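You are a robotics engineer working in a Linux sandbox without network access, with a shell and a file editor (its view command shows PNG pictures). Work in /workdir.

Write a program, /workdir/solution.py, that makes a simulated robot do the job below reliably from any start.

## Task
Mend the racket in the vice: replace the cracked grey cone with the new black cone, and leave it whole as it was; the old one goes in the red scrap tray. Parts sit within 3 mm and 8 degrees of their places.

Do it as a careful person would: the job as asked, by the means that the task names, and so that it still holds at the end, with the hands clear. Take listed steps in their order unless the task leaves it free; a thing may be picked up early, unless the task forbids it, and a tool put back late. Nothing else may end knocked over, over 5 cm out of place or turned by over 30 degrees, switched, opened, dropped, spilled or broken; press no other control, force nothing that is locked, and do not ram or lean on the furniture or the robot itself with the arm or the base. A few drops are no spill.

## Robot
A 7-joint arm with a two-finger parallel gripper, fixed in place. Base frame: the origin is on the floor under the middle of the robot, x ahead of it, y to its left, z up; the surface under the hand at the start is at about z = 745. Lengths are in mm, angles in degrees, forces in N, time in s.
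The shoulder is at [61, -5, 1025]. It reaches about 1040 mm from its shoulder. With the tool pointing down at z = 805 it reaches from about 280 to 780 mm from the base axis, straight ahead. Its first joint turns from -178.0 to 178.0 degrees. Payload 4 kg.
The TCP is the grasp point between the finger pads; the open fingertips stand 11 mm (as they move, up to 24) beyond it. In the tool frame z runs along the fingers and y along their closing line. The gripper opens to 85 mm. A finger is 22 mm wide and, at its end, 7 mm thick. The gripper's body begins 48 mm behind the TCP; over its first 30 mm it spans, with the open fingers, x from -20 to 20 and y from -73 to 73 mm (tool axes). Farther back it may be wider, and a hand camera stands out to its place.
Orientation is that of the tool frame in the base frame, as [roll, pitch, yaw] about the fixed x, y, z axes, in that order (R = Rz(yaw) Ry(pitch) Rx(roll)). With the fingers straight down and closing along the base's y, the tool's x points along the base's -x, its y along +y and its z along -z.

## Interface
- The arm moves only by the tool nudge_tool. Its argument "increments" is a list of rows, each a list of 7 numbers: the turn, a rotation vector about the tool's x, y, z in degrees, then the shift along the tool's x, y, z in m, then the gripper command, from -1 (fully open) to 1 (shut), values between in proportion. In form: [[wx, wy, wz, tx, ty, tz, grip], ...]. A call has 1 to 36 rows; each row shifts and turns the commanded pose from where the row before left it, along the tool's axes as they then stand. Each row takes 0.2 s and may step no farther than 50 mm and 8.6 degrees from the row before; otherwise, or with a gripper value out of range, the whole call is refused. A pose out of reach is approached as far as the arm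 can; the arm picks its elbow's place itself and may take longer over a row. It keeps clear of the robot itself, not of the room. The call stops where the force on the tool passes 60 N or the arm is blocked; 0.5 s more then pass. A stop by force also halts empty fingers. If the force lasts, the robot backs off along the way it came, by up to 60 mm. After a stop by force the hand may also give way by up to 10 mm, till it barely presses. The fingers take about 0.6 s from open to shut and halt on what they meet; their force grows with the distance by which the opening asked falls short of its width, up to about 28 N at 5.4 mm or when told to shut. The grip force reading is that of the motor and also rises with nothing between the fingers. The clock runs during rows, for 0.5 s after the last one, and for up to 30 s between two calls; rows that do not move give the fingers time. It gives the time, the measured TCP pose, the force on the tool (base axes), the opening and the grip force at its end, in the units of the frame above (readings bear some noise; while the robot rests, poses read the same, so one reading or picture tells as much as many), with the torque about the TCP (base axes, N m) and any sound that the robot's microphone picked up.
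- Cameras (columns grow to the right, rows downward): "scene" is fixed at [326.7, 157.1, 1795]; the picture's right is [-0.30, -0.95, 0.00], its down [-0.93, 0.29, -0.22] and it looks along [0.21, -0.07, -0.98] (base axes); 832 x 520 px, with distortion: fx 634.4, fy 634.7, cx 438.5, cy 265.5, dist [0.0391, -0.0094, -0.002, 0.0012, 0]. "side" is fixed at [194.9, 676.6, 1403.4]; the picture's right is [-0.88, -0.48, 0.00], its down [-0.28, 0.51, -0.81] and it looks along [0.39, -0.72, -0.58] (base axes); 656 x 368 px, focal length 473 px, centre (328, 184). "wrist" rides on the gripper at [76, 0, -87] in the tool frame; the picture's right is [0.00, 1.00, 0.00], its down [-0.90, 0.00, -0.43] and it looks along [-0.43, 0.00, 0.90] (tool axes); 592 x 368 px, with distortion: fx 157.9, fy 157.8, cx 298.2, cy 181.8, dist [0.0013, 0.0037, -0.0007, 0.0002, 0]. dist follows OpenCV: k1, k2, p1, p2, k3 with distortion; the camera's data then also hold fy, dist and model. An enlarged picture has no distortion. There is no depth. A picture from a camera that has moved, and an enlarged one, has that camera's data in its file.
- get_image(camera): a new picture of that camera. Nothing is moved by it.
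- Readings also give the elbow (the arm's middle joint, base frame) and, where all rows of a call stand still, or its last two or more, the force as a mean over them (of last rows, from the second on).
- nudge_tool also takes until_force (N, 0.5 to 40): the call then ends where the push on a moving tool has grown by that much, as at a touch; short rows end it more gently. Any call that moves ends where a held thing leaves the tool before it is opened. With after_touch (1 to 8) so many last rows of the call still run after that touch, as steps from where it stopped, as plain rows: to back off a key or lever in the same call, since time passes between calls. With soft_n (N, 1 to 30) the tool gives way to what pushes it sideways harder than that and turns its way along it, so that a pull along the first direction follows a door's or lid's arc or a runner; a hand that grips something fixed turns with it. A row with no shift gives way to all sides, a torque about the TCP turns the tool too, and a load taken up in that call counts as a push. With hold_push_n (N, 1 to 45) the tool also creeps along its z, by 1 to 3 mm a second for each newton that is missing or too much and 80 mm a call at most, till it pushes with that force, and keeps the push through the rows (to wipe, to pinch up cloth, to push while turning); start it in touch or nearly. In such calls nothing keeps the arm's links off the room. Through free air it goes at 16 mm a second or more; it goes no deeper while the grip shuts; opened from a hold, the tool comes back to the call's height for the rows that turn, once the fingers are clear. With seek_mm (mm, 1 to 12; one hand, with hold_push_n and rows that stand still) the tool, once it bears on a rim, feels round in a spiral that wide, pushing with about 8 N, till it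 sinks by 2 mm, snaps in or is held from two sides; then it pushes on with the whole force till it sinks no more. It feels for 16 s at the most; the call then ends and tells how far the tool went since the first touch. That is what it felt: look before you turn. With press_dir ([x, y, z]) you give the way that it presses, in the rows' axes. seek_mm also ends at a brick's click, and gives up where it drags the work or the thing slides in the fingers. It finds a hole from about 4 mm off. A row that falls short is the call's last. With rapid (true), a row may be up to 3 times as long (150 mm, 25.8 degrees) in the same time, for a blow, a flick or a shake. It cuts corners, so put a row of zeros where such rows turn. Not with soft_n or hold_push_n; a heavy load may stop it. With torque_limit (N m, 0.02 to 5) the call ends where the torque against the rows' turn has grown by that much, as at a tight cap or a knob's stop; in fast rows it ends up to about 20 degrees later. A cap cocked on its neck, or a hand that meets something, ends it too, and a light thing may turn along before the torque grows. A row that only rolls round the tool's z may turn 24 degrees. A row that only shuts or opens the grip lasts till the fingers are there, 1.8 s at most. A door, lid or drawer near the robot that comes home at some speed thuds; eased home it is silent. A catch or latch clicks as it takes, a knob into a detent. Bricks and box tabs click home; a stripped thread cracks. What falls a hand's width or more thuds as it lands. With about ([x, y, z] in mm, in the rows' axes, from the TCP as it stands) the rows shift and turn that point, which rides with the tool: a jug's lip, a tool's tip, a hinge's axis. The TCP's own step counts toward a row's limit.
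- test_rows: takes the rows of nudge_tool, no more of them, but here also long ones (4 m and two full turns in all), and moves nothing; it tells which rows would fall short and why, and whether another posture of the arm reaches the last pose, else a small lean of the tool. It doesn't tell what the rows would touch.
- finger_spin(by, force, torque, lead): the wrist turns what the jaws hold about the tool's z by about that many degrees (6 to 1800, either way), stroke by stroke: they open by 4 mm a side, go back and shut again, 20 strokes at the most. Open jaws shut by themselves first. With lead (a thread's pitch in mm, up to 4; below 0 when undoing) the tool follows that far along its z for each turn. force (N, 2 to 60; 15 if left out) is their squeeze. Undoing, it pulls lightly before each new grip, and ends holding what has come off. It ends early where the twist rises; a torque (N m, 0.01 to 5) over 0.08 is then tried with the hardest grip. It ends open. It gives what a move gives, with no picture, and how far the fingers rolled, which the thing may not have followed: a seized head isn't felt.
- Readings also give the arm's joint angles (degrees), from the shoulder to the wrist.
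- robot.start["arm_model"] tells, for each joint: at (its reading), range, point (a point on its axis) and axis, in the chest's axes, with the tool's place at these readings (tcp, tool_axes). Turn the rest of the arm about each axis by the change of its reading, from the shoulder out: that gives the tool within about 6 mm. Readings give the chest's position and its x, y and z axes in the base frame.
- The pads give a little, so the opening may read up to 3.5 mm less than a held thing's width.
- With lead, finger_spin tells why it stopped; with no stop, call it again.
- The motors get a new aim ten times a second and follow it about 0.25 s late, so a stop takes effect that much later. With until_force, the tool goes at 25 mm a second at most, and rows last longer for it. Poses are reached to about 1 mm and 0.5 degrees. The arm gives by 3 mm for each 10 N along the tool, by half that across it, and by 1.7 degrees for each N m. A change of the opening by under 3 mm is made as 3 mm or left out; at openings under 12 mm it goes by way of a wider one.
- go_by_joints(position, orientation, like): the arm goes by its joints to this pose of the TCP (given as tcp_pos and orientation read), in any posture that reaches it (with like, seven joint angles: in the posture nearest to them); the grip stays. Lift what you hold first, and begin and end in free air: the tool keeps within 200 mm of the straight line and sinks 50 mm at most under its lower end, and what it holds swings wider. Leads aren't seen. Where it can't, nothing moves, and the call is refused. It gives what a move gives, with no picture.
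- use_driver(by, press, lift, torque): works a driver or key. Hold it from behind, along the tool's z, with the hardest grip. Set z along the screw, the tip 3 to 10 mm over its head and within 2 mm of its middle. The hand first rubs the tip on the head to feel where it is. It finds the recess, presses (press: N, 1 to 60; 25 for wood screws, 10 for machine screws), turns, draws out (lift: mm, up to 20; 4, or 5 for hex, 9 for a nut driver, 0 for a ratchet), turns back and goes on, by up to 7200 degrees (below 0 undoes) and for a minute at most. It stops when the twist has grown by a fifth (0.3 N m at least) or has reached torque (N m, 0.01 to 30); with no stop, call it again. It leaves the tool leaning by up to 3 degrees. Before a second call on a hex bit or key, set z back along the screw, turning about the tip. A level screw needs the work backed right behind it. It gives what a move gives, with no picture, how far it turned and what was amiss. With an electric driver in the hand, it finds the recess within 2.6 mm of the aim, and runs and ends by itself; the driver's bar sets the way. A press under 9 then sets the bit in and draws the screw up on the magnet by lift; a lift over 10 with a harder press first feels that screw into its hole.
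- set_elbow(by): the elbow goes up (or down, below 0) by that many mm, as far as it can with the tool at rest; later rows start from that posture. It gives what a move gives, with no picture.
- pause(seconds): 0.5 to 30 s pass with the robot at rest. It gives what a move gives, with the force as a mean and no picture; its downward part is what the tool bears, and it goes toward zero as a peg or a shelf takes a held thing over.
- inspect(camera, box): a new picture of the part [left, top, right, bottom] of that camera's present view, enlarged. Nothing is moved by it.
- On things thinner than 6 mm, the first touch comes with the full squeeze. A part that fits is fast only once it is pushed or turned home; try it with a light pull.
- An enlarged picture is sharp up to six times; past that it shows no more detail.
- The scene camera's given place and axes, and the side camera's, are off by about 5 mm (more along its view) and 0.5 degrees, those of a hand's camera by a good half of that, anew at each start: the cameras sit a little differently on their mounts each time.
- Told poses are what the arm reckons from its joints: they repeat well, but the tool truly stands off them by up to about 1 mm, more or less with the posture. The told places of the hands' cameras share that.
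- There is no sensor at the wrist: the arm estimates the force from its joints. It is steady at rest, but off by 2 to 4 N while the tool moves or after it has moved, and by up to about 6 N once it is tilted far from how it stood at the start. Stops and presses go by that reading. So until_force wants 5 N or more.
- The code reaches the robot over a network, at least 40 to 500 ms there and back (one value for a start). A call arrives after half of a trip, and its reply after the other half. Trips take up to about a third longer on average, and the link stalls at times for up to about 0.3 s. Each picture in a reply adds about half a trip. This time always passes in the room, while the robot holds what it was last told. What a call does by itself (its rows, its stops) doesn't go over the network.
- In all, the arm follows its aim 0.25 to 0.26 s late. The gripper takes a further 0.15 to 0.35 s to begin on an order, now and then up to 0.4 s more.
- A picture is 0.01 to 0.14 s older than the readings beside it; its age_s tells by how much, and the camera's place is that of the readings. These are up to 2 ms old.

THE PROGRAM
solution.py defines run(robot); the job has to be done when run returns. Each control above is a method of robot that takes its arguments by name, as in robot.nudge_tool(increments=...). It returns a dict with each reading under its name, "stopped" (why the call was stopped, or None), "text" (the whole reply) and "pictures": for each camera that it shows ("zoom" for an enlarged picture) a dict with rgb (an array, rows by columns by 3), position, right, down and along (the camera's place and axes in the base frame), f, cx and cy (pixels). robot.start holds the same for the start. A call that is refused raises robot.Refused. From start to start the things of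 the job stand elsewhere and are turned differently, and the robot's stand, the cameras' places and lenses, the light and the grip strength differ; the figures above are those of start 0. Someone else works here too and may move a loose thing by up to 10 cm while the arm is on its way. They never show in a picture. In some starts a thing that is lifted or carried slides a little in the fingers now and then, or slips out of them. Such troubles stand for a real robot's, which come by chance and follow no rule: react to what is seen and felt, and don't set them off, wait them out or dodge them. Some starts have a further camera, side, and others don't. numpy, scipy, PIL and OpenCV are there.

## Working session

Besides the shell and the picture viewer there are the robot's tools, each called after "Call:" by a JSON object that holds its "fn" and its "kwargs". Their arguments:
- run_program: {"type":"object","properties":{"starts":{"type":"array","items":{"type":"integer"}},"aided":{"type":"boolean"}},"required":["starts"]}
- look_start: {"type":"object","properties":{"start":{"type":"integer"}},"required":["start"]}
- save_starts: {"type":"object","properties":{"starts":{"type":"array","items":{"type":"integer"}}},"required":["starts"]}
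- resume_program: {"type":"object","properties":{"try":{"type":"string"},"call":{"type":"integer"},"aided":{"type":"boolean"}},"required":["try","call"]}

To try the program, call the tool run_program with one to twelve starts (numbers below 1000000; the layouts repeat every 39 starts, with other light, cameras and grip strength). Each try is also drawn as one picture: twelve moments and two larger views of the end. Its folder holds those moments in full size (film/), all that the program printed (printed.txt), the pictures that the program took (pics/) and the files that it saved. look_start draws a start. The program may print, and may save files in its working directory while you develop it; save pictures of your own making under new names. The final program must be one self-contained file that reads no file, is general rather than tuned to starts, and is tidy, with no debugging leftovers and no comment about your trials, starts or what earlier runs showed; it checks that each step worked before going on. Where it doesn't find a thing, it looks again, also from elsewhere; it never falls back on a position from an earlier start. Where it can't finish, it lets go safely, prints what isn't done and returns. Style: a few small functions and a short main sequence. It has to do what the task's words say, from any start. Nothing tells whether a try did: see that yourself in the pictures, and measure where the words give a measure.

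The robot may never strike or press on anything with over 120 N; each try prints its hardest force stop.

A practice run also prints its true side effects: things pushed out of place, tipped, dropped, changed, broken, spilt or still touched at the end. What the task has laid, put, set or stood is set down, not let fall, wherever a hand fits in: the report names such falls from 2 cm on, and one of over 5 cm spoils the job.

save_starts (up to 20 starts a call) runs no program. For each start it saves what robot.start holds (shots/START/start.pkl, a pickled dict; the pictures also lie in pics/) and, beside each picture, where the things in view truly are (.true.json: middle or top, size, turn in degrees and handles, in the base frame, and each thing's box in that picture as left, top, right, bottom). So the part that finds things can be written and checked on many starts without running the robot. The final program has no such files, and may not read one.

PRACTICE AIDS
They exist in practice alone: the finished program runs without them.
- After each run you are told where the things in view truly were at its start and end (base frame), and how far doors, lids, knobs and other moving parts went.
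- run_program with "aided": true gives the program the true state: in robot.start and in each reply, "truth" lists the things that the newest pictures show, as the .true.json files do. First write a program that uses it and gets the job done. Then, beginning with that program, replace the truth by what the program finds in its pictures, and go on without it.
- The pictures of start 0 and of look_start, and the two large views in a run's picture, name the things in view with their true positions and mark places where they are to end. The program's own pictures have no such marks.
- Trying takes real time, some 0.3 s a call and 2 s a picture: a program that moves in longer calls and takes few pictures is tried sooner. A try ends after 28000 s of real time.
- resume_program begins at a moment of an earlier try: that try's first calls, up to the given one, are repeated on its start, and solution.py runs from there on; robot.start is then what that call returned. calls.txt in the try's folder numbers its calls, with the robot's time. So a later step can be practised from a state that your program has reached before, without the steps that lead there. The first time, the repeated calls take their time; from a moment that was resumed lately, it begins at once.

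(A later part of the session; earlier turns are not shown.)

```bash
cd /workdir; sed -n 330,960p core.py | head -c 29000
```

```text
                found.append((place, count * scale ** 2 * self.focal / abs(ray[2])))
        return sorted(found, key=lambda blob: -blob[1])


def sample(image, pixels):
    return cv2.remap(image, np.float32(pixels.real), np.float32(pixels.imag), cv2.INTER_LINEAR)


def fit(views, model, pivot, span, local=np.eye(4), blurs=(3, 1)):
    """Best pose, and its score, of a model that stands at local in the frame pivot.

    span tells how far the pivot may shift along and turn about its own axes.
    """
    span = np.array(span, float)
    free = span > 0
    fields = [view.edges(blurs) for view in views]

    def poses(values):
        steps = np.zeros((values.shape[1], 6))
        steps[:, free] = values.T
        moves = np.tile(np.eye(4), (len(steps), 1, 1))
        moves[:, :3, 3] = steps[:, :3]
        moves[:, :3, :3] = Rotation.from_rotvec(steps[:, 3:], degrees=True).as_matrix()
        return pivot @ moves @ local

    def cost(values):
        return -sum(view.agreement(field, model, poses(values)) for view, field in zip(views, fields))

    result = differential_evolution(cost, list(zip(-span[free], span[free])), strategy='randtobest1bin',
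                                    maxiter=60, popsize=14, tol=1e-3, recombination=0.9, seed=0,
                                    polish=False, init='sobol', updating='deferred', vectorized=True)
    best = poses(result.x[:, None])
    return best[0], np.mean([view.agreement(view.edges([1]), model, best) for view in views])


def guess_shaft(view):
    """Rough shaft pose from the blue collar and the orange handle behind it, or None."""
    masks = view.colours()
    middles = np.linspace(HANDLE.seat + 10, RING.seat - 10, 12)[:, None] * (1, 0, 0)
    poses = np.array([shift(*place) @ turn('Z', heading) @ inv(shift(COLLAR.seat) @ COLLAR.middle)
                      for place, area in view.blobs(masks['blue'], TABLE + SHAFT_HEIGHT) if area > 100
                      for heading in range(0, 360, 2)])
    if not len(poses):
        return None
    cover = sample(cv2.GaussianBlur(masks['orange'], (0, 0), 2), view.project(middles, poses)).mean(axis=1)
    return poses[cover.argmax()] if cover.max() > 0.5 else None


def fit_resting(view, model, rests, place, reach):
    """Best pose, and its score, of a thing that rests in one of these ways within reach of a place."""
    edges, rough = view.edges([2.5]), []
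    sparse = model[:, ::model.shape[1] // 150 + 1]
    ticks = np.linspace(-reach, reach, 21)
    spots = np.array([shift(*place + (x, y, 0)) for x, y in product(ticks, ticks)])
    for rest in rests:
        scores = view.agreement(edges, sparse, spots @ rest)
        rough.append((scores.max(), spots[scores.argmax()], rest))
    rough.sort(key=lambda found: -found[0])
    poses = [fit([view], model, spot, [5, 5, 0, 0, 0, 10], rest)[0] for _, spot, rest in rough[:6]]
    return max(((pose, view.score(model, pose)) for pose in poses), key=lambda found: found[1])


# ---------------------------------------------------------------- the arm

class Arm:
    """Moves to tool poses and takes pictures with the hand's camera."""

    def __init__(self, robot):
        self.robot, self.reading = robot, robot.start
        self.aim, self.jaws, self.snapped = self.tool, -1.0, False
        self.camera = View(robot.start['pictures']['wrist'])
        self.to_camera = self.tool
        self.eye_error = np.zeros(3)

    @property
    def tool(self):
        return shift(*self.reading['tcp_pos']) @ turn('xyz', *self.reading['orientation'])

    @property
    def opening(self):
        return self.reading['opening']

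    def swing(self, goal):
        """Go by joints into a posture that leaves the wrist room both ways."""
        x, y, z, yaw, pitch, roll = coordinates(goal).tolist()
        base = float(bearing(origin(goal) - SHOULDER))
        self.reading = self.robot.go_by_joints(position=[x, y, z], orientation=[roll + 180, pitch, yaw],
                                               like=[base, 35, 0, 75, 0, 70, yaw - base])
        self.aim = goal

    def move(self, goal, step=30, **guard):
        """Go straight to goal; False if the move was stopped on its way."""
        path = between(self.aim, goal, step)
        steps = [inv(a) @ b for a, b in zip(path, path[1:])]
        rows = [np.r_[Rotation.from_matrix(s[:3, :3]).as_rotvec(degrees=True), origin(s) / 1000,
                      self.jaws].tolist() for s in steps]
        for first in range(0, len(rows), 36):
            self.reading = self.robot.nudge_tool(increments=rows[first:first + 36], **guard)
            self.snapped |= 'snap' in self.reading['text']
            stopped = bool(self.reading['stopped']) or 'out of reach' in self.reading['text']
            if stopped:
                goal = min(between(self.aim, goal, 0.5), key=lambda pose: apart(pose, self.tool))
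                break
        # Rows add up from the robot's last aim, which is not told: keep the estimate of it from drifting.
        trust = 1.0 if apart(goal, self.tool) > 3.5 else 0.15
        if stopped or norm(self.reading['wrist_force']) < 4:
            goal = tool_at(*coordinates(goal) + trust * (coordinates(self.tool) - coordinates(goal)))
        self.aim = goal
        return not stopped

    def set_jaws(self, opening):
        self.jaws = float(np.clip(1 - 2 * opening / 85, -1, 1))
        self.reading = self.robot.nudge_tool(increments=[[0.0] * 6 + [self.jaws]] * 2)

    def pixel(self, place):
        """Where the hand's camera shows a place, and how many pixels a millimetre takes there."""
        seen = self.to_camera @ inv(self.tool) @ shift(*place)
        return self.camera.project([(0, 0, 0)], seen)[0], self.camera.focal / norm(origin(seen - self.camera.pose))

    def look(self, place=None, radius=60):
        """Picture of the whole view, or enlarged to show that radius around a place."""
        half = middle = np.array(self.camera.rgb.shape[1::-1]) / 2
        if place is not None:
            pixel, scale = self.pixel(place)
            size, half = 2 * half, half * np.clip(radius * scale / half[1], 1 / 6, 1)
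            middle = np.clip([pixel.real, pixel.imag], half, size - half)
        reply = self.robot.inspect(camera='wrist', box=np.r_[middle - half, middle + half].astype(int).tolist())
        return View(reply['pictures']['zoom'], self.eye_error)


# ---------------------------------------------------------------- the bench

def roomiest(options, room, enough):
    """The first option with enough room, or else the one with the most; and its room."""
    best = None, -np.inf
    for option in options:
        best = max(best, (option, room(option)), key=lambda pair: pair[1])
        if best[1] >= enough:
            break
    return best


class Bench:
    """Where things are believed to be, and what room they leave for the hand."""

    def __init__(self):
        self.shaft = self.tray = None
        self.where = {}
        self.blocked = []

    def along(self, x, y=0.0, z=0.0):
        """A pose in the shaft's frame, with y counted toward the robot."""
        return self.shaft @ shift(x, y * np.sign(inv(self.shaft)[1, 3]), z)

    def heading(self):
        return bearing(self.shaft[:3, 0])

    def middle(self, part):
        return origin(self.where[part] @ part.middle)

    def on_shaft(self, part):
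        x, y, z = origin(inv(self.shaft) @ self.where[part])
        return x < TIP and np.hypot(y, z) < 12

    def in_tray(self, place):
        if self.tray is None:
            return False
        x, y, _ = apply(inv(self.tray), place[None])[0]
        return abs(x) < TRAY_LENGTH / 2 and abs(y) < TRAY_WIDTH / 2

    def ground(self, place):
        return np.r_[place[:2], TABLE + TRAY_FLOOR * self.in_tray(place)]

    def things(self, without=None):
        """Poses and boxes of the fixture, the parts and the tray's walls."""
        found = [(self.shaft, box) for box in FIXTURE]
        found += [(pose, part.box) for part, pose in self.where.items() if part is not without]
        return found + [(self.tray, wall) for wall in TRAY_WALLS if self.tray is not None]

    def leaflet(self):
        """Boxes that step back like the leaflet, as near behind racket and tray as it could stand."""
        back = origin(self.along(0, -1) - self.shaft)
        rim = [] if self.tray is None else (apply(self.tray, TRAY_OUTLINE[0]) - origin(self.shaft)) @ back
        foot = max([55, *rim]) + 5
        return [(self.along(100, -foot - rise / 2 - 100, rise - 25), [(-500, 500), (-100, 100), (-35, 35)])
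                for rise in (0, 70, 140, 210)]

    def room(self, points, without=None):
        """The least gap that points leave to the obstacles when they come down from above."""
        if self.shaft is None:
            return np.inf
        gaps = []
        for pose, box in self.things(without) + self.leaflet():
            low, high = np.transpose(box)
            level = apply(pose, (low + high)[None] / 2)[0, 2]
            local = apply(inv(pose), np.maximum(points, (-np.inf, -np.inf, level)))
            gaps.append(np.maximum(low - local, local - high).max(axis=1).min())
        return min(gaps)

    def room_to_hold(self, part, pose, grip):
        tool = pose @ grip.tool
        if not (reachable(tool) and reachable(shift(z=80) @ tool)) or any(apart(tool, b) < 15 for b in self.blocked):
            return -np.inf
        hand = apply(tool, hand_points(grip.width + SPREAD))
        if hand[:, 2].min() < TABLE:
            return -np.inf
        return self.room(np.vstack([hand, apply(pose, part.outline[0, ::4])]), part)

    def table_spots(self, part):
        """Poses for a part on the table before the shaft's end, the nearest first."""
        offsets = sorted(product(range(-90, 200, 35), range(100, 290, 35)), key=norm)
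        return [shift(*self.ground(origin(self.along(TIP + x, y)))) @ turn('Z', self.heading()) @ part.lying
                for x, y in offsets]

    def tray_spots(self, part):
        """Poses for a part in the tray, the most central first."""
        offsets = sorted(product(range(-32, 33, 8), range(-24, 25, 8)), key=norm)
        return [shift(*origin(self.tray @ shift(x, y, TRAY_FLOOR))) @ turn('Z', self.heading() + swing) @ part.lying
                for x, y in offsets for swing in sorted(range(-180, 180, 18), key=abs)]

    def best_spot(self, part, grip, spots, enough):
        return roomiest(spots, lambda spot: self.room_to_hold(part, spot, grip), enough)

    def best_roll(self, part, grip):
        """Of the eight poses that are alike for the part, the one that suits this grip."""
        return self.best_spot(part, grip, [self.where[part] @ turn('X', 45 * k) for k in range(8)], np.inf)

    def strays(self, view, without):
        """Places at which the picture shows edges that nothing known accounts for."""
        busy = np.uint8(norm(view.hide(self.things(without)).edges([1]), axis=2) > 0.35)
        blobs = view.blobs(cv2.morphologyEx(busy, cv2.MORPH_CLOSE, np.ones((7, 7))), TABLE + 12)
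        return [place for place, area in blobs if 250 < area < 8000 and self.room(place[None], without) > -8]


# ---------------------------------------------------------------- the job

class Job:
    """The steps of the repair. Each raises Mishap where it finds that it has not worked."""

    def __init__(self, robot):
        self.arm, self.bench = Arm(robot), Bench()
        self.held = self.grip = None
        self.seated = set()
        self.exits = []

    # Moving

    def move(self, goal, step=30, **guard):
        arrived = self.arm.move(goal, step, **guard)
        if self.held:
            part = self.held
            self.bench.where[part] = self.arm.tool @ inv(self.grip.tool)
            if self.arm.opening < self.grip.width - 6:
                self.held = None
                raise Mishap(f'the {part.name} slipped out of the fingers')
        return arrived

    def place(self, pose, step=30, **guard):
        """Move the held part to a pose."""
        return self.move(pose @ self.grip.tool, step, **guard)

    def travel(self, goal):
        """Go by the lowest route that clears the things on the way and stays within reach."""
        body = hand_points(self.arm.opening)
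        if self.held:
            body = np.vstack([body, apply(inv(self.grip.tool), self.held.outline[0, ::4])])

        def room(route):
            poses = [pose for leg in zip(route, route[1:]) for pose in between(*leg, 20)]
            sweep = np.vstack([apply(pose, body) for pose in poses])
            gap = min(self.bench.room(sweep, self.held), sweep[:, 2].min() - TABLE - TRAY_RIM)
            return gap if all(map(reachable, poses)) else min(gap, 4)

        for waypoint in roomiest(routes(self.arm.aim, goal), room, 10)[0] + [goal]:
            if apart(waypoint, self.arm.aim) > 1.5 and not (self.move(waypoint) or self.move(waypoint, 10)):
                raise Mishap('the arm could not go where it should')

    def hover(self, place, heading):
        """Take the camera over a place, if it can so that it looks toward heading."""
        poses = [pointing_down(place + inward(place) * back + (0, 0, height), way) @ shift(-10)
                 for way in (heading, self.bench.heading(), 150) for back in (0, 40, 80, 130) for height in (85, 120)]
        body = hand_points(self.arm.opening)
        pose, room = roomiest(filter(reachable, poses), lambda pose: self.bench.room(apply(pose, body), self.held), 15)
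        if room < 5:
            raise Mishap('a thing lies where the camera cannot get')
        self.travel(pose)

    # Finding

    def survey(self):
        """Pictures of the table from one high place after another."""
        for x, y, heading in LOOKOUTS:
            self.travel(pointing_down((x, y, TABLE + 335), heading, 0))
            yield self.arm.look()

    def calibrate(self):
        """Learn where the camera truly sits from a picture of the open fingers over bare table."""
        for x, y in ((60, 130), (120, 200), (0, 200)):
            self.travel(pointing_down(origin(self.bench.along(TIP + x, y, 150)), self.bench.heading(), 0))
            view = self.arm.look(origin(self.arm.tool), 55)
            fingers, score = fit([view], FINGER_OUTLINE, self.arm.tool, [10, 10, 12, 0, 0, 1.2])
            if score > 2 * GOOD_FIT:
                self.arm.eye_error += view.pose[:3, :3].T @ origin(self.arm.tool - fingers)
                return
        raise Mishap('the fingers could not be made out in the picture')

    def view_racket(self):
        views = []
        for x, y in ((60, 0), (140, 50), (TIP, 0)):
            self.travel(pointing_down(origin(self.bench.along(x + 10, y, 90)), self.bench.heading()))
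            views.append(self.arm.look(origin(self.bench.along(x - 20)), 75))
        return views

    def find_racket(self):
        self.arm.set_jaws(85)
        self.arm.swing(pointing_down((*LOOKOUTS[0][:2], TABLE + 335), LOOKOUTS[0][2], 0))
        for view in self.survey():
            guess = guess_shaft(view)
            if guess is None:
                continue
            self.believe_shaft(guess)
            self.calibrate()
            views = self.view_racket()
            shaft, score = fit(views, RACKET_OUTLINE, guess @ shift(130), [20, 15, 6, 0, 0, 8], shift(-130), (6, 3, 1))
            shaft, score = fit(views, RACKET_OUTLINE, shaft @ shift(130), [8, 2, 4, 0, 0, 1.5], shift(-130), (2, 1))
            if score > GOOD_FIT:
                self.seated = {OLD_CONE, *GRIP_PARTS}
                return self.believe_shaft(shaft)
        raise Mishap('the racket was not found')

    def believe_shaft(self, shaft):
        self.bench.shaft = shaft
        self.bench.where = {part: shaft @ shift(part.seat) for part in [OLD_CONE] + GRIP_PARTS}

    def see_tray(self, place):
        """Fit the tray's rim around the red patch that is nearest to a place."""
        view = self.arm.look(place, 170)
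        patches = [spot for spot, area in view.blobs(view.colours()['red'], TABLE + 15) if area > 800]
        if not patches:
            return False
        spot = min(patches, key=lambda spot: norm(spot - place))
        tray, score = fit_resting(view, TRAY_OUTLINE, TRAY_RESTS, np.r_[spot[:2], TABLE], 40)
        if score > GOOD_FIT:
            self.bench.tray = tray
        return score > GOOD_FIT

    def find_tray(self):
        for view in self.survey():
            if any(self.see_tray(place) for place, area in view.blobs(view.colours()['red'], TABLE + 15)[:2]):
                return
        raise Mishap('the scrap tray was not found')

    def check_tray(self):
        """Look at the tray from close by, since it may have been moved."""
        self.hover(origin(self.bench.tray) + (0, 0, 40), self.bench.heading())
        if not self.see_tray(origin(self.bench.tray)):
            self.find_tray()

    def see_part(self, part, place):
        """Best fit of a part that rests near a place, and its score."""
        view = self.arm.look(place, 50 + part.length / 2).hide(self.bench.things(part))
        pose, score = fit_resting(view, part.outline, part.rests, self.bench.ground(place), 18 + part.length / 6)
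        flipped = pose @ shift(part.length) @ turn('Z', 180)
        if part in self.bench.where and part.profile is not CONE_PROFILE:
            pose = max(pose, flipped, key=lambda either: either[:3, 0] @ self.bench.where[part][:3, 0])
        return pose, score

    def see_on_shaft(self, part):
        x = origin(inv(self.bench.shaft) @ self.bench.where[part])[0]
        view = self.arm.look(self.bench.middle(part), 50 + part.length / 2)
        return fit([view], part.outline, self.bench.along(max(x, part.seat)), [12, 1.5, 1.5, 0, 0, 0])

    def confirm(self, part):
        """Look closely where the part is believed to be; whether it is there or near by."""
        if self.bench.on_shaft(part):
            self.hover(self.bench.middle(part), self.bench.heading())
            pose, score = self.see_on_shaft(part)
            if score > GOOD_FIT:
                self.bench.where[part] = pose
                return True
        place = self.bench.ground(self.bench.middle(part)) + (0, 0, part.width / 2)
        self.hover(place, bearing(self.bench.where[part][:3, 0]))
        pose, score = self.see_part(part, place)
        if score > GOOD_FIT:
            self.bench.where[part] = pose
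        return score > GOOD_FIT

    def locate(self, part):
        if part in self.seated or part in self.bench.where and self.confirm(part):
            return
        for view in self.survey():
            view.open[int(self.arm.pixel(origin(self.arm.tool @ shift(12, 0, 26)))[0].imag):] = 0
            sightings = [self.see_part(part, place) for place in self.bench.strays(view, part)[:8]]
            pose, score = max(sightings, key=lambda found: found[1], default=(None, 0))
            if score > GOOD_FIT:
                self.bench.where[part] = pose
                if self.confirm(part):
                    return
        raise Mishap(f'the {part.name} was not found')

    # Handling

    def descend(self, tool, force, slack):
        """Come down to a tool pose from above, stopping at a touch."""
        self.travel(shift(z=45) @ tool)
        for limit in (force, force + 4):
            self.move(tool, 5, until_force=limit)
            if norm(origin(self.arm.tool - tool)) < slack:
                return
        self.bench.blocked.append(tool)
        raise Mishap('the hand met something on its way down')

    def pick(self, part, pose, grip):
        self.arm.set_jaws(grip.width + SPREAD)
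        self.descend(pose @ grip.tool, 10, 5)
        self.seated.discard(part)
        self.arm.set_jaws(0)
        if abs(self.arm.opening - grip.width) > 3:
            raise Mishap(f'the fingers missed the {part.name}')
        self.held, self.grip = part, grip

    def release(self):
        self.arm.set_jaws(min(self.arm.opening + SPREAD, 85))
        self.held = None
        self.move(shift(z=45) @ self.arm.aim, 15)

    def measure_grip(self):
        """See how the held part sits in the fingers, as it may have slid."""
        part, tool = self.held, self.arm.tool
        pivot = tool @ shift(z=12)
        local = inv(pivot) @ tool @ inv(self.grip.tool)
        view = self.arm.look(origin(pivot @ local @ shift(5)), 42)
        pose, score = fit([view], part.outline, pivot, [10, 1.2, 10, 0, 14, 0], local, (2, 1))
        if score > GOOD_FIT * 0.8:
            self.grip = self.grip._replace(tool=inv(pose) @ tool)
            self.bench.where[part] = pose
        return score > GOOD_FIT * 0.8

    def draw_off(self, part, grip):
        """Take a part off the shaft; where it comes off tells exactly where the shaft's tip is."""
        pose = self.bench.where[part]
        self.pick(part, pose, grip)
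        if part is CAP:
            self.place(pose @ shift(10), 1)
        elif origin(inv(self.bench.shaft) @ pose)[0] < TIP - 8:
            self.place(self.bench.along(TIP - 8), 10)
        at_tip = self.arm.tool
        if not self.place(self.bench.along(TIP + STANDOFF), 6):
            raise Mishap(f'the {part.name} would not come off')
        if self.measure_grip():
            self.exits.append(origin(inv(self.bench.shaft) @ at_tip @ inv(self.grip.tool))[1:])

    def take(self, part, spots):
        """Get a part into the hand, by a grip with which it can be laid on one of the spots."""
        def room_there(grip):
            return self.bench.best_spot(part, grip, spots, 5)[1]

        def room(grip):
            here = self.bench.best_roll(part, grip)[1]
            return min(here, room_there(grip)) if here > -10 else here

        if self.bench.on_shaft(part):
            return self.draw_off(part, roomiest([part.grip, part.upright_grip], room_there, 5)[0])
        grip, gap = roomiest(part.grips, room, 5)
        if gap < -10:
            raise Mishap(f'the {part.name} lies where the hand cannot take it')
        self.pick(part, self.bench.best_roll(part, grip)[0], grip)

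    def lay(self, spots, enough):
        """Set the held part down on the best of the spots, and let go."""
        part = self.held
        spot, room = self.bench.best_spot(part, self.grip, spots, enough)
        if room < 0:
            raise Mishap(f'there is no room to lay the {part.name} down')
        self.descend(shift(z=-1) @ spot @ self.grip.tool, 8, 12)
        self.bench.where[part] = spot
        self.release()

    def enter(self):
        """Get the held part's bore over the shaft's tip, feeling around it if need be."""
        tip = self.bench.shaft @ shift(TIP, *np.median(self.exits or [(0, 0)], axis=0))
        self.travel(tip @ shift(STANDOFF + 10) @ self.grip.tool)
        self.place(tip @ shift(STANDOFF), 5)
        for y, z in ((0, 0), (0, 0), (0, 2.5), (0, -2.5), (2.5, 0), (-2.5, 0)):
            self.measure_grip()
            self.place(tip @ shift(STANDOFF - 5, y, z), 3)
            self.place(tip @ shift(-16, y, z), 2, until_force=18)
            if origin(inv(tip) @ self.bench.where[self.held])[0] < -6:
                return tip @ shift(-TIP, y, z)
            self.place(tip @ shift(STANDOFF, y, z), 5)
        raise Mishap(f'the {self.held.name} would not go onto the shaft')

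    def push_home(self, line):
        """Slide the held part along a line till it bears on its seat; the cap has to snap in."""
        part = self.held
        if part is not CAP:
            self.place(line @ shift(part.seat + 8), 6, until_force=15)
        for force in ((30, 40, 40) if part is CAP else (8, 12, 16)):
            self.place(line @ shift(part.seat - force), 2, until_force=force)
            short = origin(inv(line) @ self.bench.where[part])[0] - part.seat
            if self.arm.snapped if part is CAP else short < 2.5:
                return
        raise Mishap(f'the {part.name} would not go home')

    def let_go(self):
        """Leave what is held on the shaft or on the table, and take the hand up."""
        if self.held and not self.bench.on_shaft(self.held):
            for _ in range(3):
                try:
                    return self.lay(self.bench.table_spots(self.held), 25)
                except Mishap:
                    if not self.held:
                        break
        self.release()

    # Steps

    def park(self, part):
        self.locate(part)
        if self.bench.on_shaft(part):
            self.draw_off(part, part.grip)
            self.lay(self.bench.table_spots(part), 25)
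            self.locate(part)

    def scrap(self, part):
        self.locate(part)
        if self.bench.on_shaft(part) or not self.bench.in_tray(self.bench.middle(part)):
            self.take(part, self.bench.tray_spots(part))
            self.check_tray()
            self.lay(self.bench.tray_spots(part), 12)
            self.check_tray()
            self.locate(part)
        if not self.bench.in_tray(self.bench.middle(part)):
            raise Mishap(f'the {part.name} is not in the tray')

    def mount(self, part):
        self.arm.snapped = False
        self.locate(part)
        if self.bench.on_shaft(part):
            self.pick(part, self.bench.where[part], part.grip)
            line = self.bench.shaft
        else:
            if self.bench.best_roll(part, part.grip)[1] < 4:
                self.take(part, self.bench.table_spots(part))
                self.lay(self.bench.table_spots(part), 25)
                self.locate(part)
            pose, room = self.bench.best_roll(part, part.grip)
            if room < 0:
                raise Mishap(f'the {part.name} lies awkwardly')
            self.pick(part, pose, part.grip)
            line = self.enter()
        self.push_home(line)
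        self.release()
        self.bench.where[part] = self.bench.along(part.seat)
        self.seated.add(part)

    def inspect(self, part):
        """See that a part sits in its place; by how many degrees it is turned about the shaft."""
        self.travel(self.fingertips_on(part, 0, 30))
        view = self.arm.look(origin(self.bench.along(part.seat + max(part.length / 2, part.length - 30))), 40)
        pose, score = fit([view], part.outline, self.bench.along(part.seat), [7, 2, 2, 23, 0, 0], blurs=(2, 1))
        error = inv(self.bench.along(part.seat)) @ pose
        if score < GOOD_FIT / 2 or abs(error[0, 3]) > 5:
            raise Mishap(f'the {part.name} is not seen in its place')
        return bearing(error[1:3, 1])

    def fingertips_on(self, part, y, height):
        """Tool pose with the edge of the shut fingertips at a height over a seated part."""
        edge = pointing_down((part.seat + part.length - 6, y, part.width / 2 + height), 0, 30)
        return self.bench.shaft @ edge @ shift(-10.5, 0, -finger_reach(0))

    def line_up(self):
        """Roll the parts under the fingertips till their flats are in line, as they were."""
        self.arm.set_jaws(0)
        self.inspect(CAP)
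        for _ in range(12):
            rolled = False
            for part in (HANDLE, NEW_CONE, COLLAR, RING):
                roll = self.inspect(part)
                if abs(roll) > 4.5:
                    rolled, arc = True, np.radians(roll) * part.width / 2
                    for y, height in ((-arc, 5), (-arc, -3.5), (0, -3.5), (0, 30)):
                        self.move(self.fingertips_on(part, y, height), 25, until_force=20)
            if not rolled:
                return
        raise Mishap('the flats would not stay in line')

    def persist(self, step, *parts):
        """Do a step, and do it again from a fresh look where it goes wrong."""
        for tries_left in reversed(range(TRIES)):
            try:
                return step(*parts)
            except Mishap as mishap:
                print(f'{step.__name__}: {mishap}')
                self.let_go()
                if not tries_left:
                    raise


def run(robot):
    job = Job(robot)
    steps = [(job.find_racket,), (job.find_tray,), (job.locate, NEW_CONE)]
    steps += [(job.park, part) for part in reversed(GRIP_PARTS)]
    steps += [(job.scrap, OLD_CONE)]
    steps += [(job.mount, part) for part in [NEW_CONE] + GRIP_PARTS]
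    steps += [(job.line_up,)]
    try:
        while steps:
            job.persist(*steps[0])
            steps.pop(0)
        print('The racket is mended and the cracked cone is in the tray.')
    except (Mishap, robot.Refused) as reason:
        print(f'Stopped: {reason}. Not done:',
              ', '.join(' '.join([step.__name__] + [part.name for part in parts]) for step, *parts in steps))
```

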